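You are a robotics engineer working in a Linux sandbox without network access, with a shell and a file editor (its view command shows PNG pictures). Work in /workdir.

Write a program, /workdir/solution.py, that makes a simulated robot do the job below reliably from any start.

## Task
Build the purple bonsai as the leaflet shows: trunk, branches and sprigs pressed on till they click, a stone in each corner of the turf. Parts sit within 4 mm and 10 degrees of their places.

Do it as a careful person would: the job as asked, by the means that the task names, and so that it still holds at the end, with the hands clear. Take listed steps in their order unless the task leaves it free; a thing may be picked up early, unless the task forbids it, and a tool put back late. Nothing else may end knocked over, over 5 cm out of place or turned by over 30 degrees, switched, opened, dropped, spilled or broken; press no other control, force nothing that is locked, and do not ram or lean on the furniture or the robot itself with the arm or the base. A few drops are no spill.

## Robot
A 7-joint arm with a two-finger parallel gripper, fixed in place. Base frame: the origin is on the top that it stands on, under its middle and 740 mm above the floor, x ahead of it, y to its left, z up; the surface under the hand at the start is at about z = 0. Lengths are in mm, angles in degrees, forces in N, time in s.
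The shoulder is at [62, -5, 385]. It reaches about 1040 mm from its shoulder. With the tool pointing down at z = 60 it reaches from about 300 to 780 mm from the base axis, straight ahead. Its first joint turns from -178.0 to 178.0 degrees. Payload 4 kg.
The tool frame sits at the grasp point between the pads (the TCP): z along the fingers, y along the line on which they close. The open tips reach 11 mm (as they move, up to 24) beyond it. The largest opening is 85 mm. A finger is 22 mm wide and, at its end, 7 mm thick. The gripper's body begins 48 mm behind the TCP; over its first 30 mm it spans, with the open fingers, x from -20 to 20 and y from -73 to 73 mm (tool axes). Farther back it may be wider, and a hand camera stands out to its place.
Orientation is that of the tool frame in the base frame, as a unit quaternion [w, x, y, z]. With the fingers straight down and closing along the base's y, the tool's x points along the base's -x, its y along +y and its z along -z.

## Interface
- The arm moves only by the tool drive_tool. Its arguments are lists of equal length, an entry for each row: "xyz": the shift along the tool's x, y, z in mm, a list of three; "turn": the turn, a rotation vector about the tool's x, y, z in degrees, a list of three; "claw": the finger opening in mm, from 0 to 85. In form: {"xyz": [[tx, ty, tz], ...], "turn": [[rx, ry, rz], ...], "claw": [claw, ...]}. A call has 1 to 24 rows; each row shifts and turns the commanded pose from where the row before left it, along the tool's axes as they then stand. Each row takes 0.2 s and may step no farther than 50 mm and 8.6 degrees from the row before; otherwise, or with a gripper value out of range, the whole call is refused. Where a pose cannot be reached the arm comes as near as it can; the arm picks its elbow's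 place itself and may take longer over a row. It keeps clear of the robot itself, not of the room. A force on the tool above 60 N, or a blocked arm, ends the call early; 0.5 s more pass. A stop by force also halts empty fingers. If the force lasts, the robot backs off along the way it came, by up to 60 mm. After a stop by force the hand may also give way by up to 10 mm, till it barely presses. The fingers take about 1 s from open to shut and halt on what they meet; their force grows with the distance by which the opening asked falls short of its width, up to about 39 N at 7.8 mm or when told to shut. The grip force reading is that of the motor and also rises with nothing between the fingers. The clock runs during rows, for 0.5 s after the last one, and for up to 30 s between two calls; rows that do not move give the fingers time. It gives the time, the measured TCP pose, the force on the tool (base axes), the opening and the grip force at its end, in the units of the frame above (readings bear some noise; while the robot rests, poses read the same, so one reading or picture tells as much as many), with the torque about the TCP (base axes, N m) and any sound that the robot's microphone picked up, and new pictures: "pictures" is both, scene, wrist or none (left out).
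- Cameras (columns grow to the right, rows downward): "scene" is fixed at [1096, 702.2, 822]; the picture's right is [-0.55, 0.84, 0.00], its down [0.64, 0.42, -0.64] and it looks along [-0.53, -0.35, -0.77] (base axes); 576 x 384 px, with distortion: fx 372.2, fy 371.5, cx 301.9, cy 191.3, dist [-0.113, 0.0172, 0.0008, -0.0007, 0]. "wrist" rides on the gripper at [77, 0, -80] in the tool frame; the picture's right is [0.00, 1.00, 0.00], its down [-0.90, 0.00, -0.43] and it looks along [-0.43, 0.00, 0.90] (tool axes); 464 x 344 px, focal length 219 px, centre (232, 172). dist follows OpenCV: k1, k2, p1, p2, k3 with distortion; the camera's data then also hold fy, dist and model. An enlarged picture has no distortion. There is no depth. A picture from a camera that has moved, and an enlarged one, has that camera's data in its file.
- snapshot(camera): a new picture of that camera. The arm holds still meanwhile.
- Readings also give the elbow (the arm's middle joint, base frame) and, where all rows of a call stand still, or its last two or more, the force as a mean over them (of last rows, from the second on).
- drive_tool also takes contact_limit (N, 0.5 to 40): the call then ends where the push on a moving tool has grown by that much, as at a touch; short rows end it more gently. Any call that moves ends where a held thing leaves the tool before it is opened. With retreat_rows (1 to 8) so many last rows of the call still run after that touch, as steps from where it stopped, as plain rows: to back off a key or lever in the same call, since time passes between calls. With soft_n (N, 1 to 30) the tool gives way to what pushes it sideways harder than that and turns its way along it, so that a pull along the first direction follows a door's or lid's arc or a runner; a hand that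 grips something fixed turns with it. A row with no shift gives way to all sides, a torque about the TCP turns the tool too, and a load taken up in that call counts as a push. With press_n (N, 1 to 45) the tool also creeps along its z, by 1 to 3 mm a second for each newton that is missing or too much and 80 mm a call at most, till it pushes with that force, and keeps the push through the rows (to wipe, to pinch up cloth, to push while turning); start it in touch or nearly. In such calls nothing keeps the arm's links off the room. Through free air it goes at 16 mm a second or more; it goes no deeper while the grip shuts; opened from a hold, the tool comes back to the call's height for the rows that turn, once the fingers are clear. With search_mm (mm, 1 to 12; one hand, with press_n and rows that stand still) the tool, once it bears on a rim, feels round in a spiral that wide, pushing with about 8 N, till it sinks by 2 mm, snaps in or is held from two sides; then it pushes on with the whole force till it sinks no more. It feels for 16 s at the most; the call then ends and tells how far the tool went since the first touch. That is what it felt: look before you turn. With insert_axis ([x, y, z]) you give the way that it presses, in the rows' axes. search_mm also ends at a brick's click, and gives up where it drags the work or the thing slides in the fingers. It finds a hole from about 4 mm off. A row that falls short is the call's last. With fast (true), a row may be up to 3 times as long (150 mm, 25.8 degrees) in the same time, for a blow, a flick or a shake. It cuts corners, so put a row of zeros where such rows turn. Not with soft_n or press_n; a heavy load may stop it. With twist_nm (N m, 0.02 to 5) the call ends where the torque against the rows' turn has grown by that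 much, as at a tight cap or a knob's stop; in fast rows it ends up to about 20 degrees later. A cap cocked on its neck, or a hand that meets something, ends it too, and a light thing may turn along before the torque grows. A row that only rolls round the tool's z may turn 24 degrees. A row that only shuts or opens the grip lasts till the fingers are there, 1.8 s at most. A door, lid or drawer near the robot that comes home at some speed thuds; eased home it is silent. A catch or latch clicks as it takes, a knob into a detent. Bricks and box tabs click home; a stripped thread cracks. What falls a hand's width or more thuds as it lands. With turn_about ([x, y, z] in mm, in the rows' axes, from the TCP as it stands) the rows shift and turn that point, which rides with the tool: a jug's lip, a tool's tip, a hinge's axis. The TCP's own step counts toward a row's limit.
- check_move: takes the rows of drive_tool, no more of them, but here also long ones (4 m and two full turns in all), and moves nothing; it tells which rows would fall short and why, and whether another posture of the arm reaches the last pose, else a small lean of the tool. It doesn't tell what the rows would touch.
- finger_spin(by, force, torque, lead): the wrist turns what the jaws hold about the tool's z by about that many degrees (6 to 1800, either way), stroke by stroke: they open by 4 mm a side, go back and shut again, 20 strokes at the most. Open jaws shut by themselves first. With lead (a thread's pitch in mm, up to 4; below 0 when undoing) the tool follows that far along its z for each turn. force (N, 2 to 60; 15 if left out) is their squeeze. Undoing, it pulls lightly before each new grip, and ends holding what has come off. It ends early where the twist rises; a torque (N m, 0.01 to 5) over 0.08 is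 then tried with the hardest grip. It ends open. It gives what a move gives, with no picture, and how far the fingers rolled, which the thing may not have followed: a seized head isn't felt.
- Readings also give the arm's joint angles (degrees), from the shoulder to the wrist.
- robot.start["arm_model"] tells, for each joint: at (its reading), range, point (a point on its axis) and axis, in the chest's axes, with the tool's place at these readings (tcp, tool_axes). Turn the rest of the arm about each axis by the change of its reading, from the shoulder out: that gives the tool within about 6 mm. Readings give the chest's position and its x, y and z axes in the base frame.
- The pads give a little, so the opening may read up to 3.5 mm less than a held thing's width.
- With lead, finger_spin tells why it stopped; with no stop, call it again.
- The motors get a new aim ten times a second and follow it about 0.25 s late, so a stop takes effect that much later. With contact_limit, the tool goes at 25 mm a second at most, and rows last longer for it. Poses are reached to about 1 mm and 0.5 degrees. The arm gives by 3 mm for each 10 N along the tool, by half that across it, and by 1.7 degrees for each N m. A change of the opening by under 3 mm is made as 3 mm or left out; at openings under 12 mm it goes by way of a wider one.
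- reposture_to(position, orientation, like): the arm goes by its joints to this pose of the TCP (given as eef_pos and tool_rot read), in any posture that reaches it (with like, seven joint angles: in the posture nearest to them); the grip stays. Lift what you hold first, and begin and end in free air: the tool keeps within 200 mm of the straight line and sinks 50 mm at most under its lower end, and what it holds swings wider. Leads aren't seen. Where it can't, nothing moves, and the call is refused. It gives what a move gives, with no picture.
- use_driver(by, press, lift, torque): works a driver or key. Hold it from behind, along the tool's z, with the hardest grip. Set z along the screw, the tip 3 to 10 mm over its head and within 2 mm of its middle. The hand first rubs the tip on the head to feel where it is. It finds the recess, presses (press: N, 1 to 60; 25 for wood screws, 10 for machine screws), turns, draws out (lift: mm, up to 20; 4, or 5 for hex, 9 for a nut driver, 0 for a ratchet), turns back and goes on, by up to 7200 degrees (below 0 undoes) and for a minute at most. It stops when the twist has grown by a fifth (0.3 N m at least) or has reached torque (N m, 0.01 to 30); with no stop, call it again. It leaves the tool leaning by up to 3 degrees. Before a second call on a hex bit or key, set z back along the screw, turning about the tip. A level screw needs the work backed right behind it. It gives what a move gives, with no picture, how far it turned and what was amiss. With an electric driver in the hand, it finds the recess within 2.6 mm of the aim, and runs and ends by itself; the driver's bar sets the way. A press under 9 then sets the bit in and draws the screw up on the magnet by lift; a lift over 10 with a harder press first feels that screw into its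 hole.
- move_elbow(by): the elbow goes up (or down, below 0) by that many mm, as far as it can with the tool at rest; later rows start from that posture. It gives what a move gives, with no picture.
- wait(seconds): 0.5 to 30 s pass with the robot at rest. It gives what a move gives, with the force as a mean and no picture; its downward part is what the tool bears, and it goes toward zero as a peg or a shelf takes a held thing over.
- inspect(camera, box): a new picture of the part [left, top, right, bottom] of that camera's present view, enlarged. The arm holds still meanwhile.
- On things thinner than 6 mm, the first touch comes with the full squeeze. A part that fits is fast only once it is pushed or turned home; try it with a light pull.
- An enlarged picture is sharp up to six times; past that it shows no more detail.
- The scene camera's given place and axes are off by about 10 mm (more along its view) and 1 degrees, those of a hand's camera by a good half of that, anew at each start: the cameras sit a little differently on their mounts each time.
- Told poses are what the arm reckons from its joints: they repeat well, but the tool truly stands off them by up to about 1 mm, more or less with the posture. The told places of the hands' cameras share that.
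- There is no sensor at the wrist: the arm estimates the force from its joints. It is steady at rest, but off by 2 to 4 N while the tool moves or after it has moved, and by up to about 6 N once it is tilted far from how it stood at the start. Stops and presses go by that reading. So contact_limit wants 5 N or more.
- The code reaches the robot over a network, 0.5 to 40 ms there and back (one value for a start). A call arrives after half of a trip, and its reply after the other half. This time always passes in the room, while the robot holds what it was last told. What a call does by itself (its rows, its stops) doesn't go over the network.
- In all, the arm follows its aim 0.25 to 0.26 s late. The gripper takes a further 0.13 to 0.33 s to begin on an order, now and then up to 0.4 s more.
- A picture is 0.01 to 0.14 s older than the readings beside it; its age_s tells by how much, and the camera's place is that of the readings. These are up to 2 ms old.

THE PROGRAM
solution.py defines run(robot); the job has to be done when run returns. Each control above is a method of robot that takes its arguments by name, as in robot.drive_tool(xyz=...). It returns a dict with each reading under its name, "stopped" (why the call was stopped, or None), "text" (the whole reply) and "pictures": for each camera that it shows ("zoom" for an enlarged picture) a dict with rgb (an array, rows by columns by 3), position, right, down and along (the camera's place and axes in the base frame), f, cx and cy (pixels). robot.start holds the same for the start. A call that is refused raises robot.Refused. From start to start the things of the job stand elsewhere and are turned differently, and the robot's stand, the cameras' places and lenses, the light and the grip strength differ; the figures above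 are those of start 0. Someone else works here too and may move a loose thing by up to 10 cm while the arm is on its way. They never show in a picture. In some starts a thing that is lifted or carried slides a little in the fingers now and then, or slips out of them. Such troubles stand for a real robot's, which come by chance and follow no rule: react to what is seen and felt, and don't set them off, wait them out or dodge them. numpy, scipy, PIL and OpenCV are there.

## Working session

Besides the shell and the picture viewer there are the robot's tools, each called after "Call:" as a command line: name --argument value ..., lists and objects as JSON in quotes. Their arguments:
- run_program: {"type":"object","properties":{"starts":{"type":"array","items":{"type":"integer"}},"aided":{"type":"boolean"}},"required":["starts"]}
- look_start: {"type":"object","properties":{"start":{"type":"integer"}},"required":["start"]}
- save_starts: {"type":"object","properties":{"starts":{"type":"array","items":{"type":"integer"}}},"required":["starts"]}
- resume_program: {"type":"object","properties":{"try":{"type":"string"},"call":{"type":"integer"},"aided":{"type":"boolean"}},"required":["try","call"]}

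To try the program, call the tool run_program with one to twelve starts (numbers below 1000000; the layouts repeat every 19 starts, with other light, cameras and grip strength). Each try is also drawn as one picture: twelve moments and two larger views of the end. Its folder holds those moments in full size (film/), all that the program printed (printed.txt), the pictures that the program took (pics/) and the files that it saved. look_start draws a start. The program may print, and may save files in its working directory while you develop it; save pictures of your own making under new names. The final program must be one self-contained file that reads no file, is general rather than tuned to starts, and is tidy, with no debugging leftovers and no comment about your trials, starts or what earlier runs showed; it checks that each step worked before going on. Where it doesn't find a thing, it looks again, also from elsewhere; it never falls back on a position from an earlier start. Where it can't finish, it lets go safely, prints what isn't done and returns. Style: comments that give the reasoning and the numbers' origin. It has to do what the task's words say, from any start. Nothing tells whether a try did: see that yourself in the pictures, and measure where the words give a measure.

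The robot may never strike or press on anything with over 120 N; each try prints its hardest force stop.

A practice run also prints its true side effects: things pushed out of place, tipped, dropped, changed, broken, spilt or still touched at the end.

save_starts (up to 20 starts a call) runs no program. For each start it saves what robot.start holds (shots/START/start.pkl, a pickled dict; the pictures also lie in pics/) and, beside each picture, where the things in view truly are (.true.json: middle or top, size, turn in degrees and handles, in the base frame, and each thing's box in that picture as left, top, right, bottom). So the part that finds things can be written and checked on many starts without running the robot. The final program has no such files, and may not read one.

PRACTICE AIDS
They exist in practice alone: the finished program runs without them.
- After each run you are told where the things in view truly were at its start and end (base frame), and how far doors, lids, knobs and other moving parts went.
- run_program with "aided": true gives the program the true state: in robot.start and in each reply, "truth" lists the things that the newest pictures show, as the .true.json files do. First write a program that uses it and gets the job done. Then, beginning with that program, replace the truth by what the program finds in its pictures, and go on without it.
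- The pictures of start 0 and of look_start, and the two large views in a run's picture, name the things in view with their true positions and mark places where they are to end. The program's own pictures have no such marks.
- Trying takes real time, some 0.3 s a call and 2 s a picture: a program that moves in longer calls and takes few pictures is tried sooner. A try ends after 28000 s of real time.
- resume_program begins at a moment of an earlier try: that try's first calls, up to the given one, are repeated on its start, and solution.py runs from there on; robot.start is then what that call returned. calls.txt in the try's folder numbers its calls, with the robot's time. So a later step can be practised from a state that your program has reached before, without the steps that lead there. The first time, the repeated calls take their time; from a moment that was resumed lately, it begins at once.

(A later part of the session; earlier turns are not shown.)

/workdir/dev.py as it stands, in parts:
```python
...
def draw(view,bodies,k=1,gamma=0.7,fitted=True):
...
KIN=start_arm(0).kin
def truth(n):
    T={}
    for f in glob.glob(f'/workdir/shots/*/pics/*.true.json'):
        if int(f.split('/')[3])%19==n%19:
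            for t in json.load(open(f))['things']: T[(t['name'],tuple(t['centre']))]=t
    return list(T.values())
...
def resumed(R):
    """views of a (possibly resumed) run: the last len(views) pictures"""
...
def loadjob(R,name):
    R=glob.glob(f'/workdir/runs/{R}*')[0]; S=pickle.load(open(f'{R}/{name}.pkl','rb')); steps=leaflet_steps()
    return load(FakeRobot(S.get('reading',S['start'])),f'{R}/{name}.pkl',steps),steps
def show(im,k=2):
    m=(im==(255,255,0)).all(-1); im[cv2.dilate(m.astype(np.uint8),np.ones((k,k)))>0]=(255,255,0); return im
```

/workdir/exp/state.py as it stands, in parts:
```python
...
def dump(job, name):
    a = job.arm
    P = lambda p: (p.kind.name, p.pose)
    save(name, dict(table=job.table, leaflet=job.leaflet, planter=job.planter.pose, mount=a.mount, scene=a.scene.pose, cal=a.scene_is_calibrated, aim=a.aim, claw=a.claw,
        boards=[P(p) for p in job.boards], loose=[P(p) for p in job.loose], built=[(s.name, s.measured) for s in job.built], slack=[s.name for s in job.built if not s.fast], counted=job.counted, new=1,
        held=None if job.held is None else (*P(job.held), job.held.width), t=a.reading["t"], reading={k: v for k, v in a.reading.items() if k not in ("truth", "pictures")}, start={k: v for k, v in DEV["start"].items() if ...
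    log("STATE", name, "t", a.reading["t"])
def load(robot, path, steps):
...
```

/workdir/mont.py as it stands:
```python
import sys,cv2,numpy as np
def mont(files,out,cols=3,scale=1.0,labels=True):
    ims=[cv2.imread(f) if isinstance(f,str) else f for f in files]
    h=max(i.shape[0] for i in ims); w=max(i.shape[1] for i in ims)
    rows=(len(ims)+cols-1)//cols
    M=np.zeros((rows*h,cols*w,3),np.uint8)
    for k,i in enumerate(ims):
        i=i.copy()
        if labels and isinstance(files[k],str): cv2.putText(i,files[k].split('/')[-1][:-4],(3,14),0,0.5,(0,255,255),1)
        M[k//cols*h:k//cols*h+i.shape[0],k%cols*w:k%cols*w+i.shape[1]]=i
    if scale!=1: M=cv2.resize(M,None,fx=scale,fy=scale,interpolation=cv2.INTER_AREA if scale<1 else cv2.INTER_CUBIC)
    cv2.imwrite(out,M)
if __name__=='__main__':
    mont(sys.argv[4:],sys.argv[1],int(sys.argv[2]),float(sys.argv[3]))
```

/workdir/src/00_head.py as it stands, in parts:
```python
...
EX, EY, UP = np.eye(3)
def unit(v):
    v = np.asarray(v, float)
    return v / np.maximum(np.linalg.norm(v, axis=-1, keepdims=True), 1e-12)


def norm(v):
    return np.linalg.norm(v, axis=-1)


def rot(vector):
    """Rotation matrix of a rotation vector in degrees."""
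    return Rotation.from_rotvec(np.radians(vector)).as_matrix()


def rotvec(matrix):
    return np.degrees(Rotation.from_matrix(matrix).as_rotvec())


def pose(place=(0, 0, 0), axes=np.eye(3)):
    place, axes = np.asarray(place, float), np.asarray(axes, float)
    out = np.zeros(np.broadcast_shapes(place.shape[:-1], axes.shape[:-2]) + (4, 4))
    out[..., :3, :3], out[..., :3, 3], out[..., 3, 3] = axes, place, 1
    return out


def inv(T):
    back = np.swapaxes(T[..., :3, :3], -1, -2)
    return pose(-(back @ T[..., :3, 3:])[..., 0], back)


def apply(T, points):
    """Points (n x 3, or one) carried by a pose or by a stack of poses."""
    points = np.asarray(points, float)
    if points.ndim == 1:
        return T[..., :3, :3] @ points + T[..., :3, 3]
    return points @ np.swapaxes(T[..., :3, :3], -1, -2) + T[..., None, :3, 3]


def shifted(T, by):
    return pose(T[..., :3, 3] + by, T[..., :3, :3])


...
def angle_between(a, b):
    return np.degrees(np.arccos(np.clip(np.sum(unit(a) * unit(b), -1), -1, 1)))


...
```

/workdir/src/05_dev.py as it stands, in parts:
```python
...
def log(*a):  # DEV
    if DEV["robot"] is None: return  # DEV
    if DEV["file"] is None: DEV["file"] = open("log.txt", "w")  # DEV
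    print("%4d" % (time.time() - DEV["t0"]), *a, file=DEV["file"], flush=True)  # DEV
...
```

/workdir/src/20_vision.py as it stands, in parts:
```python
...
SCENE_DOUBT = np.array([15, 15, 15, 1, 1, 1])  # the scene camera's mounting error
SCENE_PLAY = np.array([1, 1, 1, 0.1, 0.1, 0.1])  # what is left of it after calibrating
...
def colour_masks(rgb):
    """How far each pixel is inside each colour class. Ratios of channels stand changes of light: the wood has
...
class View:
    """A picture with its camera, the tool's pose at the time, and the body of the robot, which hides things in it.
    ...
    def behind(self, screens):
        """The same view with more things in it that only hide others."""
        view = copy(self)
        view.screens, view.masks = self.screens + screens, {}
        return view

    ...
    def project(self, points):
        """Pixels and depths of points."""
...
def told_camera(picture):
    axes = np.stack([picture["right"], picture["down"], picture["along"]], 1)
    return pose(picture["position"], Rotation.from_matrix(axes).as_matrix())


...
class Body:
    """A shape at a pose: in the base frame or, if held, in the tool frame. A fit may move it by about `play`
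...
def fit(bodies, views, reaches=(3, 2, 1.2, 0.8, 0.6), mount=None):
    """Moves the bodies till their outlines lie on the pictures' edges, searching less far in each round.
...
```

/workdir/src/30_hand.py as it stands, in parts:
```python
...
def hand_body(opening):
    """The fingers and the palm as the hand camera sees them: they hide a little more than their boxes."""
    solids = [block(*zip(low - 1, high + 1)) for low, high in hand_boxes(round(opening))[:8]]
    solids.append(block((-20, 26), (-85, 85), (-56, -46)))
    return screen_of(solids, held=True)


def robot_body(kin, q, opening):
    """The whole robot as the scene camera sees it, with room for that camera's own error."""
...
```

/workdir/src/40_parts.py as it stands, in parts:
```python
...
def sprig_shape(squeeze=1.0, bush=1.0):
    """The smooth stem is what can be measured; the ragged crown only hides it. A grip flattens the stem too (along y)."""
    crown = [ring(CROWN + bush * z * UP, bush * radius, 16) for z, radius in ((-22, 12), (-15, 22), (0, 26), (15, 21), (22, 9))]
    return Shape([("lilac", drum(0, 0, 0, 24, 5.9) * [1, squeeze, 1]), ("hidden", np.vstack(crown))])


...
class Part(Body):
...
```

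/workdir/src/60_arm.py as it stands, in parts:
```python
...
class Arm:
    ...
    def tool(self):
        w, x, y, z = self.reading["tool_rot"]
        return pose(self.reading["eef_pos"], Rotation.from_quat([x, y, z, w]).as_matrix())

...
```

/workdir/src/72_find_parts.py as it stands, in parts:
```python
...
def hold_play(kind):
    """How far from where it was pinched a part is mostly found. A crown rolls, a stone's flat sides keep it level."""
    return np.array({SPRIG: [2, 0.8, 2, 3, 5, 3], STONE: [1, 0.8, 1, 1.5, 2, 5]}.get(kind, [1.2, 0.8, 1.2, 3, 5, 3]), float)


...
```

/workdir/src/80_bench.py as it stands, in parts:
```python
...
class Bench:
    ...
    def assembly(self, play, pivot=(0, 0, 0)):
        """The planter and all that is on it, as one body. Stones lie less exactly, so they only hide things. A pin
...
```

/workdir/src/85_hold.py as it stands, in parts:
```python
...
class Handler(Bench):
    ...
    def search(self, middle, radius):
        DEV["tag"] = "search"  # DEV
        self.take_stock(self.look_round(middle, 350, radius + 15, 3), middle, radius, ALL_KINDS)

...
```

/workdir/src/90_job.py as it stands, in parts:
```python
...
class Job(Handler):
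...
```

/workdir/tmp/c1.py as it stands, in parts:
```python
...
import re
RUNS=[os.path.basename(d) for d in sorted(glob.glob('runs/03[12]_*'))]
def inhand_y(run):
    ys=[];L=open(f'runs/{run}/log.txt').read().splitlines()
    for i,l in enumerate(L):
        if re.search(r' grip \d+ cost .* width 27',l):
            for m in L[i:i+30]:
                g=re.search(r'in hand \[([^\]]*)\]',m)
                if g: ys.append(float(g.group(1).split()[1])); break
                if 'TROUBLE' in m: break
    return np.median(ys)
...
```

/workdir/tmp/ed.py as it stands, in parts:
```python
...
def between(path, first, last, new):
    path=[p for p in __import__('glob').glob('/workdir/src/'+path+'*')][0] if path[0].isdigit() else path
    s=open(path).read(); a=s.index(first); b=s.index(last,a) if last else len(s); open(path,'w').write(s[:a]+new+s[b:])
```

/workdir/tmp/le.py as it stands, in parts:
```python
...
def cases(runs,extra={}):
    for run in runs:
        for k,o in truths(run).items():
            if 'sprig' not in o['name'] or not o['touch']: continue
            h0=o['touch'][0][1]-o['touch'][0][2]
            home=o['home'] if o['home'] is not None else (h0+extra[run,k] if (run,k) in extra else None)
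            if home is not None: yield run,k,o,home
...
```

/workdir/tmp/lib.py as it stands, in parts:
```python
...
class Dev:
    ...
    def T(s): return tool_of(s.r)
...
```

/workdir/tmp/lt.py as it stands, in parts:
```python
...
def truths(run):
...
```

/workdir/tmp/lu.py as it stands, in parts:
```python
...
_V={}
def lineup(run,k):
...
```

View /workdir/tmp/a.png

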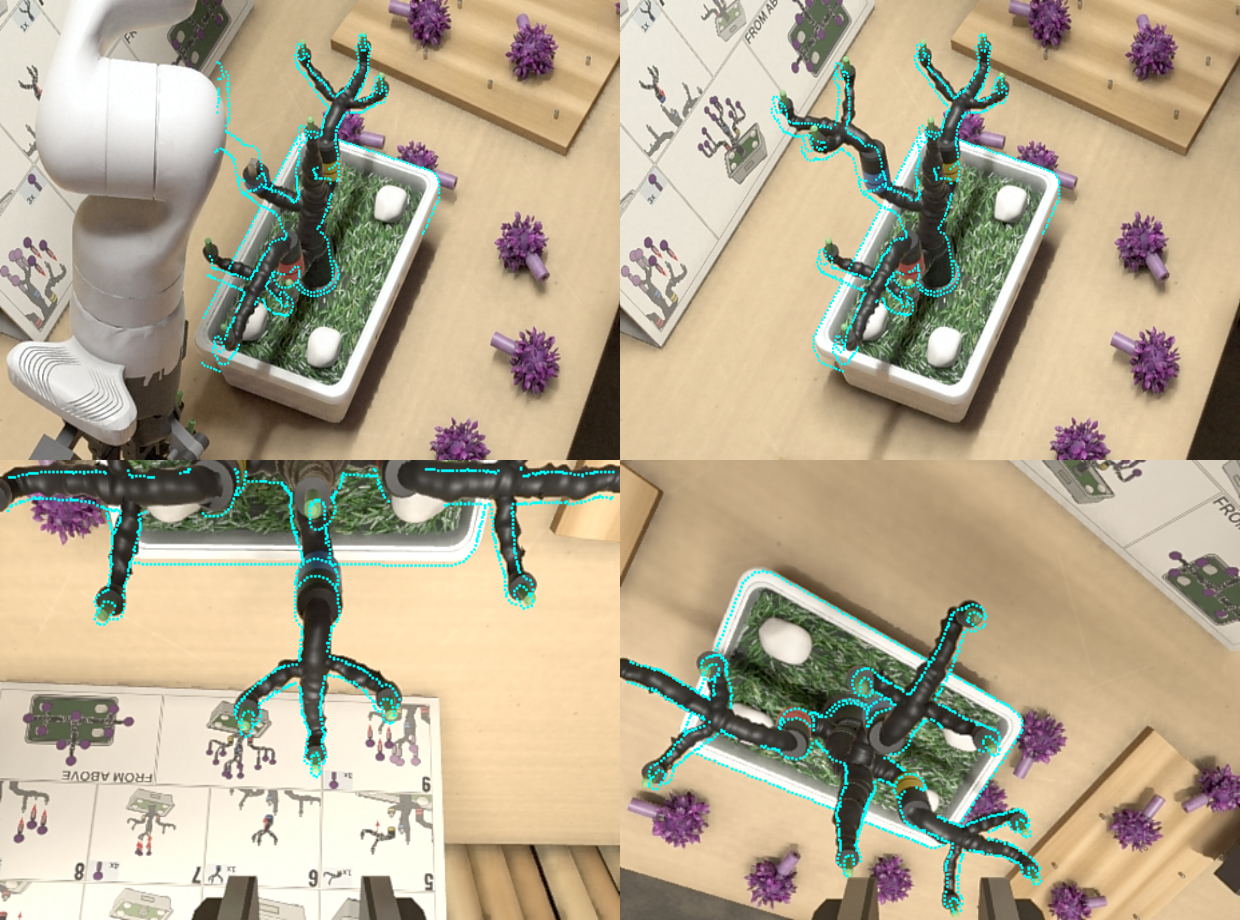

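```bash
cd /workdir && cat > tmp/c4.py <<'E'
from dev import *
for run in [os.path.basename(d) for d in sorted(glob.glob('runs/03[12]_*'))]:
    V=resumed(run)
    try: job,steps=loadjob(run,'done7')
    except Exception as e: continue
    n=int(run.split('start')[1]); t=[t for t in truth(n) if 'planter' in t['name']][0]
    ks=[k+1 for k,tag in enumerate(V.tags) if tag=='watch' and V[k+1].fixed]
    L=open(f'runs/{run}/log.txt').read(); 
    import re
    i=L.find('===== sprig'); m=re.search(r'picture (\d+) watch',L[i:]) if i>0 else None
    if not m: continue
    v=V[int(m.group(1))]; told=told_camera(v.meta); cal=loadjob(run,'bench')[0].arm.scene.pose
    def d(P): return np.r_[(P-told)[:3,3]@told[:3,:3],rotvec(told[:3,:3].T@P[:3,:3])]
    print(run,'planter err',job.planter.pose[:2,3]-t['centre'][:2],'cal',d(cal),'used',d(v.pose))
    for name,start,reaches in (('cal',cal,(8,5,3,2,1.2,.8)),('cal2',cal,(12,10,8,6,5,4,3,2,1.2,.8))):
        w=copy(v); w.pose=start; w.play=SCENE_DOUBT; b=job.assembly(None); fit([b],[w],reaches); print('   ',name,d(w.fitted),'%.2f'%b.match,b.seen)
E
python tmp/c4.py; sed -n 1,60p src/70_find.py
```

```text
032_start28 planter err [0.46 0.79] cal [-12.94   1.34  10.85   0.1    0.12  -0.69] used [-12.94   1.34  10.85   0.1    0.12  -0.69]
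    cal [-8.21  4.84 20.24  0.25 -0.03 -0.75] 0.61 742
    cal2 [-8.07  4.91 20.4   0.25 -0.04 -0.76] 0.60 741
032_start29 planter err [ 0.37 -1.15] cal [ 29.66   9.45 -23.9   -0.41   0.13   1.42] used [ 29.66   9.45 -23.9   -0.41   0.13   1.42]
    cal [14.05 -0.65  4.28 -0.46  0.93  0.29] 0.60 829
    cal2 [12.27 -2.94  7.31 -0.54  1.03  0.24] 0.63 816
032_start31 planter err [-0.09  0.3 ] cal [ -3.12  32.19 -31.2   -0.33   0.32  -0.92] used [  9.03  21.83 -20.67  -0.69  -0.28  -0.87]
    cal [  9.8   21.82 -20.28  -0.68  -0.31  -0.9 ] 0.68 744
    cal2 [ 10.2   20.48 -19.62  -0.74  -0.33  -0.91] 0.68 746
032_start35 planter err [-0.68 -0.28] cal [ 19.09 -19.6   -9.52  -0.37   0.11   0.57] used [ 19.09 -19.6   -9.52  -0.37   0.11   0.57]
    cal [ 7.52 -4.08 -1.57  0.53  0.64  0.59] 0.32 790
    cal2 [ -5.14  14.25 -22.82   1.19   1.39   0.78] 0.60 761
032_start36 planter err [ 0.8 -1.1] cal [-2.57  2.55  9.74  0.05  0.03  0.51] used [-2.57  2.55  9.74  0.05  0.03  0.51]
    cal [ 0.63  0.16 11.84 -0.08 -0.17  0.55] 0.69 763
    cal2 [ 0.65  0.15 11.85 -0.08 -0.17  0.55] 0.69 763
# ---------------------------------------------------------------- finding things
# A thing is first found by probes, points that should (weight > 0) or should not show a colour; then its outline is fitted.

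def probe_score(poses, probes, views):
    return sum(weight * view.probe(colour, apply(poses, points)).mean(-1) for view in views for colour, points, weight in probes)


def climb(poses, rate, play, pivot=np.zeros(3), seeds=8, rounds=7, tries=50):
    """Betters the best of these poses by ever smaller random steps. Returns poses and scores, the best first."""
    random = np.random.default_rng(0)
    scores = np.concatenate([rate(poses[k:k + 4000]) for k in range(0, len(poses), 4000)])
    poses = poses[np.argsort(-scores)[:seeds]]
    for k in range(rounds):
        six = random.normal(size=(len(poses), tries, 6)) * play * 0.7 ** k
        six[:, 0] = 0
        turns = rot(six[..., 3:].reshape(-1, 3)).reshape(len(poses), tries, 3, 3) @ poses[:, None, :3, :3]
        tried = pose(apply(poses, pivot)[:, None] + six[..., :3] - turns @ pivot, turns)
        scores = rate(tried.reshape(-1, 4, 4)).reshape(len(poses), tries)
        poses, scores = tried[np.arange(len(poses)), scores.argmax(1)], scores.max(1)
    order = np.argsort(-scores)
    return poses[order], scores[order]


def distinct(poses, count, mm, degrees):
    """The first few poses that differ from each other."""
    kept = []
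    for T in poses:
        if len(kept) < count and all(np.any(np.greater(gap(T, other), (mm, degrees))) for other in kept):
            kept.append(T)
    return kept


def level_poses(places, turn_step):
    """Upright poses at each of these places, turned every way."""
    turns = axis_turns(UP, np.arange(0, 360, turn_step))
    return pose(np.reshape(places, (-1, 1, 3)), turns).reshape(-1, 4, 4)


def around(place, reach, step):
    ticks = np.arange(-reach, reach + 1, step)
    return place + block(ticks, ticks, [0])


def sheet(across, up):
    """Points on the leaflet, which leans back by 30 degrees. Its origin is the middle of its lower edge; it faces -y."""
    return block(across, [0], up) @ np.array([EX, EY, heading(90, 60)])


def edge_probes(points, outward, steps):
    """Wood on the inside of an edge, and none outside it."""
    return [("wood", np.vstack([points + side * step * np.asarray(outward) for step in steps]), -0.5 * side) for side in (-1, 1)]


# The leaflet is 421 x 306 mm and stands about 460 mm behind the table's front edge, nearly square to it.
LEAFLET_PROBES = [("white", sheet(np.linspace(-196, 196, 9), np.linspace(16, 294, 7)), 1.0),
                  ("white", np.vstack([sheet((-226, 226), np.linspace(0, 306, 7)), sheet(np.linspace(-210, 210, 9), (-12, 322))]), -0.7),
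                  *edge_probes(block(np.linspace(-450, 450, 13), [-460], [0]), -EY, (25, 45, 70))]
# The table is 1280 x 700 mm. Its origin is the middle of its front edge; the robot stands at its +x end.
TABLE_HALF, TABLE_DEPTH = 640.0, 700.0
TABLE_PROBES = [*edge_probes(block(np.linspace(-600, 600, 25), [0], [0]), -EY, (4, 10, 20, 40)),
```

```bash
cd /workdir && cat tmp/le5.py; echo ----; cat tmp/le.py | head -50; cat tmp/ed.py
```

```text
from le3 import *
import lu,le3,dev
def mk(r):
    def sprig_shape(squeeze=1.0):
        crown=[ring(CROWN+r*np.sin(a)*UP, r*np.cos(a),16) for a in np.radians([-75,-45,-15,15,45,75])]
        return Shape([("lilac", drum(0, 0, 0, 24, 5.9) * [1, squeeze, 1]), ("hidden", np.vstack(crown))])
    lu.sprig_shape=sprig_shape; dev.SPRIG.shape=sprig_shape()
for r in (21,24):
    mk(r); print(r)
    ev(useprev=False); ev(); ev(r==21,starts=(0,-4,4))
----
from lu import *
from lt import truths
import dev
def cases(runs,extra={}):
    for run in runs:
        for k,o in truths(run).items():
            if 'sprig' not in o['name'] or not o['touch']: continue
            h0=o['touch'][0][1]-o['touch'][0][2]
            home=o['home'] if o['home'] is not None else (h0+extra[run,k] if (run,k) in extra else None)
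            if home is not None: yield run,k,o,home
EXTRA={('030_start2',182):[-3,4.5,4.5],('030_start2',199):[-3,4,4.5]}
def evaluate(runs,verbose=True):
    E=[]
    for run,k,o,home in cases(runs,EXTRA):
        job,step,L,views=lineup(run,k); job.arm.mount=inv(views[0].tool)@views[0].pose
        t=job.measure_mates(L['place'],views,30); h=job.held
        H=(t.pose if t.match>0.3 else job.planter.pose)@L['place']@inv(h.pose)
        # the tool's tilt is kept, so compare positions
        e=home-H[:3,3]; los=unit(apply(views[0].tool,h.pose[:3,3])-views[0].pose[:3,3]); a=unit(los*[1,1,0]); sl=unit(apply(views[0].tool,h.pose[:3,3])-views[1].pose[:3,3])
        E.append([e@a,e@np.cross(UP,a),e[2]])
        if verbose: print(run[-6:],k,o['name'][6:].replace(' on the','').replace(' branch',''),np.array(E[-1]).round(1),h.seen_in,t.seen_in,'losz %.2f'%los[2],'ang %.0f'%angle_between(los,sl),'w%.0f'%L['opening'],'dh %.1f'%((apply(views[0].tool,h.pose[:3,3])-apply(views[0].tool,L['held'][:3,3]))@los),((t.pose-job.planter.pose)@L['place'])[:3,3].round(1))
    E=np.array(E); r=norm(E[:,:2]); print('mean',E.mean(0),'rms',np.sqrt((E**2).mean(0)),'>1.5:',(r>1.5).sum(),'>3:',(r>3).sum(),len(E))
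RUNS=['030_start%d'%k for k in (0,1,2,5)]
if __name__=='__main__': evaluate(RUNS)
def sub(path, old, new, count=1):
    path=[p for p in __import__('glob').glob('/workdir/src/'+path+'*')][0] if path[0].isdigit() else path
    s=open(path).read(); assert s.count(old)>=1, (path, old); assert count==0 or s.count(old)==1,(path,'twice',old); open(path,'w').write(s.replace(old,new))
def between(path, first, last, new):
    path=[p for p in __import__('glob').glob('/workdir/src/'+path+'*')][0] if path[0].isdigit() else path
    s=open(path).read(); a=s.index(first); b=s.index(last,a) if last else len(s); open(path,'w').write(s[:a]+new+s[b:])
```

```bash
cd /workdir && cat tmp/lt.py; cat > tmp/b1.py <<'E'
# line-up benchmark: builds tmp/cases.pkl
import sys; sys.path.insert(0,'tmp')
from lu import *
from lt import truths
import re
EXTRA={('030_start2',182):[-3,4.5,4.5],('030_start2',199):[-3,4,4.5]}
def scene_pose(run):
    V=resumed(run); job,steps=loadjob(run,'done7'); L=open(f'runs/{run}/log.txt').read()
    v=V[int(re.search(r'picture (\d+) watch',L[L.find('===== sprig'):]).group(1))]
    for _ in range(2):
        v.play=SCENE_DOUBT; b=job.assembly(None); fit([b],[v],(12,10,8,6,5,4,3,2,1.2,.8)); v.pose=v.fitted
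    print(run,'scene %.2f'%b.match); return v.pose
out=[]
for run in sys.argv[1:]:
    S=scene_pose(run)
    for k,o in truths(run).items():
        if 'sprig' not in o['name'] or not o['touch']: continue
        job,step,L,views=lineup(run,k)
        h0=o['touch'][0][1]-o['touch'][0][2]
        home=o['home'] if o['home'] is not None else (h0+EXTRA[run,k] if (run,k) in EXTRA else None); sure=home is not None
        if run=='032_start35' and k>=161: L['planter'][:2,3]=[519.5,239.8] if k<231 else L['planter'][:2,3]
        if home is None:
            T=L['truth']; T=T['things'] if isinstance(T,dict) else T
            H=views[0].tool@L['held']; c=apply(H,[0,0,30]); near=[t for t in T if 'sprig' in t['name'] and 'board' not in t['name']]
            t=min(near,key=lambda t:norm(t['centre']-c)) if near else None
            if t is None or norm(t['centre']-c)>12: continue
            stem=np.array(t['centre'])-30*UP
            home=views[0].tool[:3,3]+(L['planter']@L['place'])[:3,3]-stem
        out.append(dict(run=run,k=k,name=o['name'],home=home,sure=sure,scene=S,planter=L['planter']))
pickle.dump(out,open('tmp/cases.pkl','wb')); print(len(out))
E
python tmp/b1.py 030_start0 030_start1 030_start2 030_start5 032_start28 032_start29 032_start31 032_start35 032_start36
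```

```text
# ground truth of line-ups: tool position at which the part went home
import re,glob,pickle,sys
import numpy as np
def truths(run):
    R=glob.glob(f'/workdir/runs/{run}*')[0]; out={}; k=None
    for l in open(R+'/log.txt'):
        m=re.search(r'line up.* pic (\d+)',l)
        if m: k=int(m.group(1)); out[k]=dict(touch=[],home=None,name=name); base=None
        if '=====' in l: name=l.split('===== ')[1].strip(); k=None
        if k is None: continue
        m=re.search(r'-> t\d+ \[([^]]*)\]',l)
        if m: pos=np.array(eval(m.group(1)))
        m=re.search(r'(touch at|pushed to) \[([^]]*)\]',l)
        if m:
            d=np.array(list(map(float,m.group(2).split()))); out[k]['touch'].append((m.group(1),pos,d)); last=pos
        if 'presses' in l and out[k]['home'] is None and 'sprig' in name: out[k]['home']=last-[0,0,1]
        if 'presses' in l or 'TROUBLE' in l: k=None; continue
        if 'snap' in l and out[k]['home'] is None: out[k]['home']=pos
    return out
if __name__=='__main__':
    for run in sys.argv[1:]:
        for k,o in truths(run).items():
            if o['touch']:
                h=o['touch'][0][1]-o['touch'][0][2]
                print(run,k,o['name'],len([t for t in o['touch'] if t[0][0]=='t']),None if o['home'] is None else (o['home']-h).round(1))
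030_start0 scene 0.64
030_start1 scene 0.69
030_start2 scene 0.64
030_start5 scene 0.68
032_start28 scene 0.61
032_start29 scene 0.64
032_start31 scene 0.68
032_start35 scene 0.60
032_start36 scene 0.69
90
```

```bash
cd /workdir && cat > tmp/b2.py <<'E'
import sys; sys.path.insert(0,'tmp')
from lu import *
import lu,dev
def build():
    C=pickle.load(open('tmp/cases.pkl','rb'))
    for c in C:
        job,step,L,views=lineup(c['run'],c['k'])
        c['L']=L; c['meta']=[dict(v.meta,rgb=v.rgb.astype(np.uint8)) for v in views]; lu._V[c['run']].clear()
    pickle.dump(C,open('tmp/cases2.pkl','wb'))
if not os.path.exists('tmp/cases2.pkl') or os.path.getmtime('tmp/cases2.pkl')<os.path.getmtime('tmp/cases.pkl'): build()
CASES=pickle.load(open('tmp/cases2.pkl','rb')); JOBS={}
def setup(c,newscene=True):
    if c['run'] not in JOBS: JOBS[c['run']]=loadjob(c['run'],'bench')
    job,steps=JOBS[c['run']]; L=c['L']; job.planter.pose=c['planter'].copy(); job.built=[]
    for s in steps: s.measured=None
    for name,seat in L['built']:
        s=[s for s in steps if s.name==name][0]; s.measured=seat; job.built.append(s)
    step=[s for s in steps if s.name==L['step']][0]
    h=Part(step.kind,L['held'].copy(),hold_play(step.kind)); h.held=True; h.pivot=L['pivot']; h.shape=sprig_shape(min(L['opening']/40,1)); job.held=h
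    m,n=c['meta']; w=View(m,hand_body(m['opening']),m['tool'],inv(m['tool'])@m['pose']); s=View(n,robot_body(KIN,n['q'],n['opening']),n['arm_tool']); s.pose=c['scene'] if newscene else n['pose']
    job.arm.mount=inv(w.tool)@w.pose; w.number=c['k']
    return job,step,L,[w,s]
def evaluate(f=None,verbose=0,newscene=True,name='',only=None):
    E=[];S=[]; t0=time.time()
    for c in CASES:
        if only and (c['run'][-2:],c['k']) not in only: continue
        job,step,L,views=setup(c,newscene)
        t=(f or Job.measure_mates)(job,L['place'],views,30); h=job.held
        H=(t.pose if t.match>0.3 else job.planter.pose)@L['place']@inv(h.pose)
        # position of the stem's end when the tool is where it clicked
        e=apply(pose(c['home'],views[0].tool[:3,:3]),h.pose[:3,3])-((t.pose if t.match>0.3 else job.planter.pose)@L['place'])[:3,3] if not c['sure'] else c['home']-H[:3,3]
        los=unit(apply(views[0].tool,h.pose[:3,3])-views[0].pose[:3,3]); a=unit(los*[1,1,0]); sl=unit(apply(views[0].tool,h.pose[:3,3])-views[1].pose[:3,3])
        E.append([e@a,e@np.cross(UP,a),e[2]]); S.append([h.seen_in[1],t.seen_in[1],h.seen_in[0],t.seen_in[0],angle_between(los,sl)])
        if verbose and norm(e[:2])>=verbose: print('  ',c['run'][1:3]+'/'+c['run'][9:],c['k'],'' if c['sure'] else '?',np.array(E[-1]).round(1),h.seen_in,t.seen_in,'losz %.2f'%los[2],'ang %.0f'%angle_between(los,sl),'w%.0f'%L['opening'],'dh %.1f'%((apply(views[0].tool,h.pose[:3,3])-apply(views[0].tool,L['held'][:3,3]))@los),((t.pose-job.planter.pose)@L['place'])[:3,3].round(1))
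    E=np.array(E); r=norm(E[:,:2]); print(name,'rms',np.sqrt((E**2).mean(0)),'med %.2f'%np.median(r),'>1.5/3/6:',(r>1.5).sum(),(r>3).sum(),(r>6).sum(),'of',len(E),'scene ok',(np.array(S)[:,0]>=7).sum(),'%.0fs'%(time.time()-t0))
    return E,np.array(S)
if __name__=='__main__':
    evaluate(newscene=False,name='old'); evaluate(verbose=3,name='new scene')
E
python tmp/b2.py
```

```text
old rms [2.22 1.1  2.08] med 0.88 >1.5/3/6: 30 19 5 of 90 scene ok 60 27s
   30/0 145 ? [-3.7 -0.8  0.7] [47 20] [79 49] losz -0.27 ang 92 w33 dh -3.3 [0.2 0.3 0.2]
   30/1 155 ? [ 1.9 -2.9  0.5] [ 6 16] [67 43] losz -0.10 ang 99 w42 dh 0.9 [ 2.2  1.6 -0.6]
   30/1 158 ? [ 4.8 -2.6 -2.9] [43  1] [70 49] losz -0.25 ang 100 w41 dh -0.7 [ 0.9  2.7 -0.3]
   30/1 196  [ 5.6 -0.3 -2.1] [74  7] [97 21] losz -0.22 ang 98 w33 dh -1.3 [-1.2 -1.   0.7]
   30/1 204  [ 3.2 -0.2  1.7] [42  3] [62 24] losz 0.09 ang 97 w32 dh -2.1 [-0.6  3.8 -0.4]
   30/2 136  [ 4.2  0.3 -0.3] [68  0] [47  0] losz 0.02 ang 43 w33 dh 0.4 [-2.4  1.4  0.5]
   30/2 182  [-3.3 -1.4  4.3] [57 11] [ 6 42] losz -0.64 ang 39 w44 dh -0.8 [-1.7 -0.1  0.1]
   30/2 199  [-3.1 -1.6  4.1] [58 17] [ 6 43] losz -0.64 ang 39 w44 dh -1.9 [-1.3 -0.4  0.1]
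   32/28 154 ? [ 4.7  5.  -6.1] [27  5] [76 24] losz -0.55 ang 103 w36 dh 1.8 [ 0.   0.6 -0.4]
   32/28 169  [ 8.4 -0.  -2.7] [58  6] [62 23] losz -0.45 ang 102 w42 dh -1.7 [ 0.4  0.3 -0.4]
   32/28 187  [ 3.6 -0.2 -1.1] [28  0] [57 28] losz 0.31 ang 130 w32 dh 1.6 [-0.9  0.9 -0.3]
   32/28 229  [ 4.9 -0.2 -1.7] [73  4] [57 14] losz -0.27 ang 97 w33 dh 0.5 [ 0.4  1.7 -0.5]
   32/35 124  [ 6.6  0.2 -3.3] [66  3] [94 57] losz -0.41 ang 111 w32 dh 0.3 [-1.  -1.6 -0.2]
   32/35 161  [-5.2  0.7  9.7] [73  7] [35 33] losz -0.20 ang 109 w32 dh -5.5 [-5.5  1.5 -0.4]
   32/35 193  [-5.8 -0.2 -2.2] [75 12] [38 21] losz -0.20 ang 110 w32 dh -5.1 [-4.5  1.1  0.4]
   32/35 231  [ 2.2 -6.7 -2.6] [74  1] [11 20] losz -0.22 ang 99 w33 dh 0.1 [ 3.   0.4 -0.3]
   32/35 245  [ 5.6 -0.4 -3.5] [17  2] [61 14] losz -0.18 ang 98 w33 dh 2.3 [0.6 0.7 1. ]
   32/35 259  [ 3.8 -0.4 -1.4] [70  9] [95 11] losz -0.40 ang 68 w44 dh -0.8 [ 3.4  1.4 -0.2]
   32/35 269 ? [-2.4 -2.  -2.6] [19  1] [32 57] losz 0.38 ang 130 w33 dh -1.1 [ 2.6 -0.3 -0.3]
new scene rms [2.31 1.12 2.11] med 0.91 >1.5/3/6: 30 19 4 of 90 scene ok 66 29s
```

```bash
cd /workdir && cat > tmp/b3.py <<'E'
import sys; sys.path.insert(0,'tmp')
from b2 import *
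def mk(undrift=1,starts=(0,),pen=0.3,final_undrift=0,reach=(6,5,4,3,2,1.2,.8,.6),focus2=np.inf):
  def mates(self,place,views,radius):
    held,(wrist,scene)=self.held,views
    target=self.assembly((2,2,0.7,0.2,0.2,0.7),place[:3,3])
    sight=unit(apply(target.pose,target.pivot)-wrist.pose[:3,3]); st=sight@wrist.tool[:3,:3]
    depth=lambda: (apply(target.pose,target.pivot)-apply(wrist.tool,held.pose[:3,3]))@sight
    d0=depth()
    fit([target],[wrist.behind([held])],(5,3,2,1.2))
    if undrift: target.pose=shifted(target.pose,(d0-depth())*sight)
    registered=scene.behind([held]); registered.play=2*SCENE_PLAY
    b=Body(target.shape,target.pose,pivot=target.pivot)
    fit([b],[registered],(6,4,2.5,1.5,1))
    if focus2<99:
        registered.pose=registered.fitted; b.focus=focus2; fit([b],[registered],(3,2,1.2,.8))
    scene.pose,scene.play=registered.fitted,SCENE_PLAY/2
    held.play=hold_play(held.kind)
    if len(starts)>1:
        T=[]
        for s in starts:
            t=Body(held.shape,shifted(held.pose,s*st),held.play*0.6,True,held.pivot); fit([t],[scene.behind([target])],(3,2,1.2,.8,.6))
            s=(t.pose-held.pose)[:3,3]@st
            T.append((t.seen_in[0]-0.3*(t.seen-t.seen_in[0])-pen*abs(s),s,t.seen_in[0]))
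        sc,s,n=max(T)
        if n>=6:
            target.pose=shifted(target.pose,-s*sight); scene.pose=shifted(scene.pose,-s*sight)
    target.play,target.focus=0.6*target.play,radius
    fit([held,target],views,reach)
    if final_undrift and held.seen_in[1]<6: target.pose=shifted(target.pose,final_undrift*(d0-depth())*sight)
    return target
  return mates
if __name__=='__main__':
    evaluate(mk(),name='undrift')
    evaluate(mk(final_undrift=1),name='undrift+final')
    evaluate(mk(starts=(0,-4,4,-8,8)),name='multi')
    evaluate(mk(starts=(0,-4,4,-8,8),reach=(4,3,2,1.2,.8,.6),focus2=40),name='multi short',verbose=2.5)
E
python tmp/b3.py
```

```text
undrift rms [2.41 1.12 2.12] med 0.81 >1.5/3/6: 26 17 6 of 90 scene ok 67 26s
undrift+final rms [2.55 1.12 2.16] med 0.82 >1.5/3/6: 28 20 7 of 90 scene ok 67 25s
multi rms [2.99 1.12 2.08] med 1.00 >1.5/3/6: 31 22 9 of 90 scene ok 74 43s
   30/0 134 ? [-8.5 -2.2  0.9] [65  7] [46 33] losz 0.04 ang 77 w31 dh 1.2 [ 2.8 -2.8 -0.1]
   30/0 145 ? [-3.5 -0.5  1. ] [44 20] [80 49] losz -0.27 ang 92 w33 dh -0.6 [ 2.2 -1.1 -0.9]
   30/0 148 ? [-5.2 -0.8  3.8] [66 10] [65 51] losz -0.35 ang 97 w44 dh -1.6 [ 7.6 -3.1 -3.8]
   30/0 153 ? [-4.8 -0.9  2.9] [50 12] [76 48] losz -0.30 ang 92 w44 dh -0.8 [ 7.3 -4.5 -3.2]
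   30/1 155 ? [ 2.  -2.4 -1.3] [3 8] [65 43] losz -0.11 ang 99 w42 dh -0.5 [ 1.   2.6 -0.1]
   30/1 158 ? [-3.2 -2.7  0. ] [43 14] [75 44] losz -0.25 ang 101 w41 dh -0.6 [ 7.7 -1.8 -3.4]
   30/1 196  [ 4.9 -0.3 -2.1] [73  6] [94 21] losz -0.22 ang 98 w33 dh -0.6 [-1.2 -0.3  0.4]
   30/2 160  [-0.8 -2.4  4.2] [62  0] [13  0] losz -0.02 ang 43 w31 dh -1.3 [ 0.4 -0.   1. ]
   30/2 182  [-3.4 -1.8  5.8] [57 11] [ 8 46] losz -0.64 ang 39 w44 dh -1.2 [-1.2 -0.1 -1.1]
   30/2 199  [-4.3 -1.9  5.8] [55 11] [ 8 47] losz -0.64 ang 39 w44 dh 0.4 [-1.1 -2.5 -3.1]
   32/28 154 ? [-3.6  4.8 -0.3] [29 10] [74 22] losz -0.55 ang 103 w36 dh -0.3 [ 6.  -0.9 -5.5]
   32/28 169  [ 9.  -0.  -3.8] [63  5] [63 22] losz -0.45 ang 102 w42 dh -0.7 [-0.2  0.5 -0.1]
   32/28 187  [ 2.6 -0.  -0.7] [30  0] [53 32] losz 0.32 ang 130 w32 dh 1.5 [-0.1  0.5 -0.3]
   32/28 229  [ 4.7 -0.2 -1.4] [73  2] [59 14] losz -0.27 ang 97 w33 dh 0.1 [ 0.5  1.5 -0.5]
   32/35 124  [ 3.   0.2 -0.8] [66 14] [99 56] losz -0.41 ang 111 w32 dh -0.2 [ 1.6  0.9 -2.4]
   32/35 161  [-9.   0.9  9.6] [72 14] [23 37] losz -0.20 ang 109 w32 dh 0.2 [ 0.  -0.1 -2. ]
   32/35 193  [-9.3 -0.5 -1.9] [71 13] [28 36] losz -0.20 ang 110 w32 dh 0.3 [ 1.  -0.1 -1.3]
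   32/35 231  [ 2.2 -6.7 -2.5] [74  1] [13 18] losz -0.22 ang 99 w33 dh -0.0 [ 2.6 -0.1 -0.2]
   32/35 245  [ 5.8 -0.2 -1.7] [17  0] [61 14] losz -0.18 ang 98 w33 dh -2.1 [0.7 0.6 0.9]
   32/35 259  [ 5.7 -0.3 -2.3] [69  1] [93 12] losz -0.40 ang 68 w44 dh -0.2 [2.5 2.7 0.5]
   32/35 269 ? [-6.4 -1.9 -3.3] [20 15] [29 17] losz 0.38 ang 131 w33 dh -1.0 [ 6.2 -2.4  0.4]
   32/35 281  [-4.6  0.1 -3.7] [16 12] [37  5] losz 0.22 ang 121 w33 dh -1.2 [ 5.9 -2.  -0.2]
multi short rms [2.78 1.15 2.18] med 1.11 >1.5/3/6: 34 20 6 of 90 scene ok 71 46s
```

```bash
cd /workdir && python - <<'E'
import re,pickle,sys
sys.path.insert(0,'tmp')
from dev import *
C=pickle.load(open('tmp/cases2.pkl','rb')); out=[]
BAD={('032_start35',161),('032_start35',193),('032_start35',281),('032_start29',160),('030_start1',158),('030_start1',169)}
for c in C:
    L=c['L']; line=[l for l in open(f"runs/{c['run']}/log.txt") if 'line up' in l and l.strip().endswith('pic %d'%c['k'])][0]
    g=[np.array(list(map(float,x.split()))) for x in re.findall(r'\[([^\]]*)\]',line)]
    R=(L['planter']@L['place'])[:3,:3]@(rot(g[1])@L['held'][:3,:3]).T
    tool=c['meta'][0]['tool']
    if (c['run'],c['k']) in BAD: c['sure']=False
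    if c['sure']: c['click']=pose(c['home'],R)
    else:
        T=L['truth']; T=T['things'] if isinstance(T,dict) else T
        H=tool@L['held']; cc=apply(H,[0,0,30]); near=[t for t in T if 'sprig' in t['name'] and 'board' not in t['name']]
        t=min(near,key=lambda t:norm(t['centre']-cc))
        if norm(t['centre']-cc)>14 or t['tilt']>3: print('drop',c['run'],c['k'],t['tilt']); continue
        c['click']=shifted(tool,(c['planter']@L['place'])[:3,3]-(np.array(t['centre'])-30*UP))
    out.append(c)
pickle.dump(out,open('tmp/cases2.pkl','wb')); print(len(out))
E
python - <<'E'
import sys; sys.path.insert(0,'/workdir/tmp')
from ed import *
between('/workdir/tmp/b2.py',"        e=apply(pose","        los=unit","        e=apply(c['click'],h.pose[:3,3])-((t.pose if t.match>0.3 else job.planter.pose)@L['place'])[:3,3]\n")
E
cat > tmp/b4.py <<'E'
import sys; sys.path.insert(0,'tmp')
from b3 import *
evaluate(name='cur')
evaluate(mk(),name='undrift')
evaluate(mk(starts=(0,-4,4,-8,8),reach=(4,3,2,1.2,.8,.6),focus2=40),name='multi short',verbose=2.5)
E
python tmp/b4.py
```

```text
drop 030_start0 145 4
drop 030_start0 148 9
drop 030_start0 153 8
drop 030_start1 155 5
drop 030_start1 158 5
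drop 032_start28 154 125
drop 032_start29 160 15
drop 032_start35 276 5
drop 032_start35 281 8
81
cur rms [2.19 0.94 1.67] med 0.80 >1.5/3/6: 19 12 3 of 81 scene ok 64 24s
undrift rms [2.34 0.96 1.67] med 0.76 >1.5/3/6: 17 12 4 of 81 scene ok 65 23s
   30/0 134 ? [-8.5 -2.2  0.9] [65  7] [46 33] losz 0.04 ang 77 w31 dh 1.2 [ 2.8 -2.8 -0.1]
   30/1 196  [ 5.4 -0.3 -2. ] [73  6] [94 21] losz -0.22 ang 98 w33 dh -0.6 [-1.2 -0.3  0.4]
   30/1 244  [2.4 0.8 0.9] [42 15] [0 1] losz -0.36 ang 100 w44 dh 0.6 [ 2.5  0.3 -0.5]
   30/2 136  [ 5.8 -0.   0.1] [62  0] [47  0] losz 0.02 ang 43 w33 dh 3.9 [-1.4 -0.4  0.2]
   30/2 160  [-0.8 -2.5  4.2] [62  0] [13  0] losz -0.02 ang 43 w31 dh -1.3 [ 0.4 -0.   1. ]
   30/2 182  [-3.2 -1.8  5.8] [57 11] [ 8 46] losz -0.64 ang 39 w44 dh -1.2 [-1.2 -0.1 -1.1]
   30/2 199  [-2.9 -1.9  6. ] [55 11] [ 8 47] losz -0.64 ang 39 w44 dh 0.4 [-1.1 -2.5 -3.1]
   32/28 169  [10.4 -0.  -3.2] [63  5] [63 22] losz -0.45 ang 102 w42 dh -0.7 [-0.2  0.5 -0.1]
   32/28 187  [ 2.5 -0.3 -0.7] [30  0] [53 32] losz 0.32 ang 130 w32 dh 1.5 [-0.1  0.5 -0.3]
   32/28 229  [ 4.6 -0.4 -1.4] [73  2] [59 14] losz -0.27 ang 97 w33 dh 0.1 [ 0.5  1.5 -0.5]
   32/31 172  [-4.2  1.3  4.6] [41  6] [46 37] losz -0.20 ang 81 w44 dh 0.7 [-0.9 -0.4 -0.3]
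   32/35 231  [ 2.3 -6.7 -2.5] [74  1] [13 18] losz -0.22 ang 99 w33 dh -0.0 [ 2.6 -0.1 -0.2]
   32/35 245  [ 5.7 -0.3 -1.7] [17  0] [61 14] losz -0.18 ang 98 w33 dh -2.1 [0.7 0.6 0.9]
   32/35 259  [ 7.3 -0.4 -1.8] [69  1] [93 12] losz -0.40 ang 68 w44 dh -0.2 [2.5 2.7 0.5]
   32/35 269 ? [-6.4 -1.9 -3.3] [20 15] [29 17] losz 0.38 ang 131 w33 dh -1.0 [ 6.2 -2.4  0.4]
multi short rms [2.43 1.02 1.82] med 0.80 >1.5/3/6: 19 12 5 of 81 scene ok 64 44s
```

```bash
cd /workdir && cat > tmp/b5.py <<'E'
import sys; sys.path.insert(0,'tmp')
from b3 import *
def sheet_of(keys,f,name='tmp/a.png'):
    ims=[]
    for key in keys:
        c=[c for c in CASES if (c['run'][1:3]+'/'+c['run'][9:],c['k'])==key][0]
        job,step,L,views=setup(c); t=f(job,L['place'],views,30)
        v=views[1]; im=draw(v,[job.held,t],2); u=(2*v.project(apply(c['planter']@L['place'],[0,0,19]))[0]).astype(int)
        im=np.pad(im,((400,400),(400,400),(0,0)))[u[1]+400-150:u[1]+400+150,u[0]+400-150:u[0]+400+150].copy(); cv2.putText(im,str(key),(3,12),0,.45,(0,0,255)); ims.append(show(im))
    while len(ims)%4: ims.append(0*ims[0])
    cv2.imwrite(name,np.vstack([np.hstack(ims[i:i+4]) for i in range(0,len(ims),4)]))
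if __name__=='__main__':
    sheet_of([('30/0',134),('30/1',196),('32/28',169),('32/28',187),('32/28',229),('32/31',172),('32/35',231),('32/35',245),('32/35',259),('32/35',269),('30/2',182),('30/2',136)],mk(starts=(0,-4,4,-8,8),reach=(4,3,2,1.2,.8,.6),focus2=40))
E
python tmp/b5.py
```

```text
(no output)
```

View /workdir/tmp/a.png

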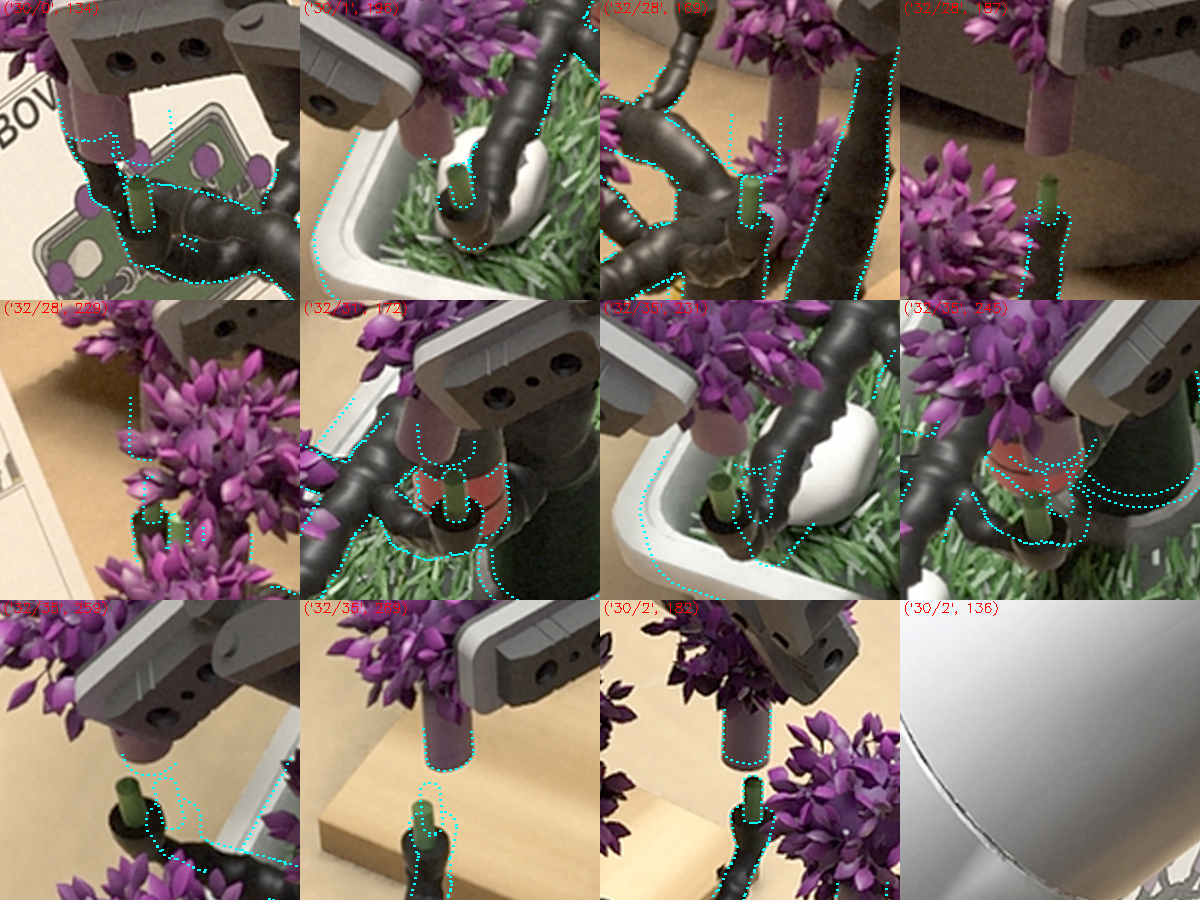

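```bash
cd /workdir && cat > tmp/b6.py <<'E'
import sys; sys.path.insert(0,'tmp')
from b3 import *
ims=[]
for key in [('30/0',134),('30/1',196),('32/28',169),('32/28',187),('32/31',172),('32/35',231),('32/35',245),('30/2',182),('32/29',143),('30/5',146),('32/36',162),('32/28',239)]:
    c=[c for c in CASES if (c['run'][1:3]+'/'+c['run'][9:],c['k'])==key][0]
    job,step,L,views=setup(c); v=views[1]; u=(v.project(apply(c['planter']@L['place'],[0,0,22]))[0]).astype(int)
    m=np.clip(colour_masks(v.rgb)['stem'],-1,1); g=np.clip(colour_masks(v.rgb)['green'],-1,1)
    row=[]
    for im in (255*(v.rgb[...,::-1]/255)**.7, np.dstack([m*127+127,g*60+60+(m>0)*60,m*127+127])):
        row.append(cv2.resize(np.pad(im.astype(np.uint8),((200,200),(200,200),(0,0)))[u[1]+200-60:u[1]+200+60,u[0]+200-50:u[0]+200+50],(150,180)))
    ims.append(np.hstack(row))
cv2.imwrite('tmp/a.png',np.vstack([np.hstack(ims[i:i+4]) for i in range(0,len(ims),4)]))
E
python tmp/b6.py
```

```text
(no output)
```

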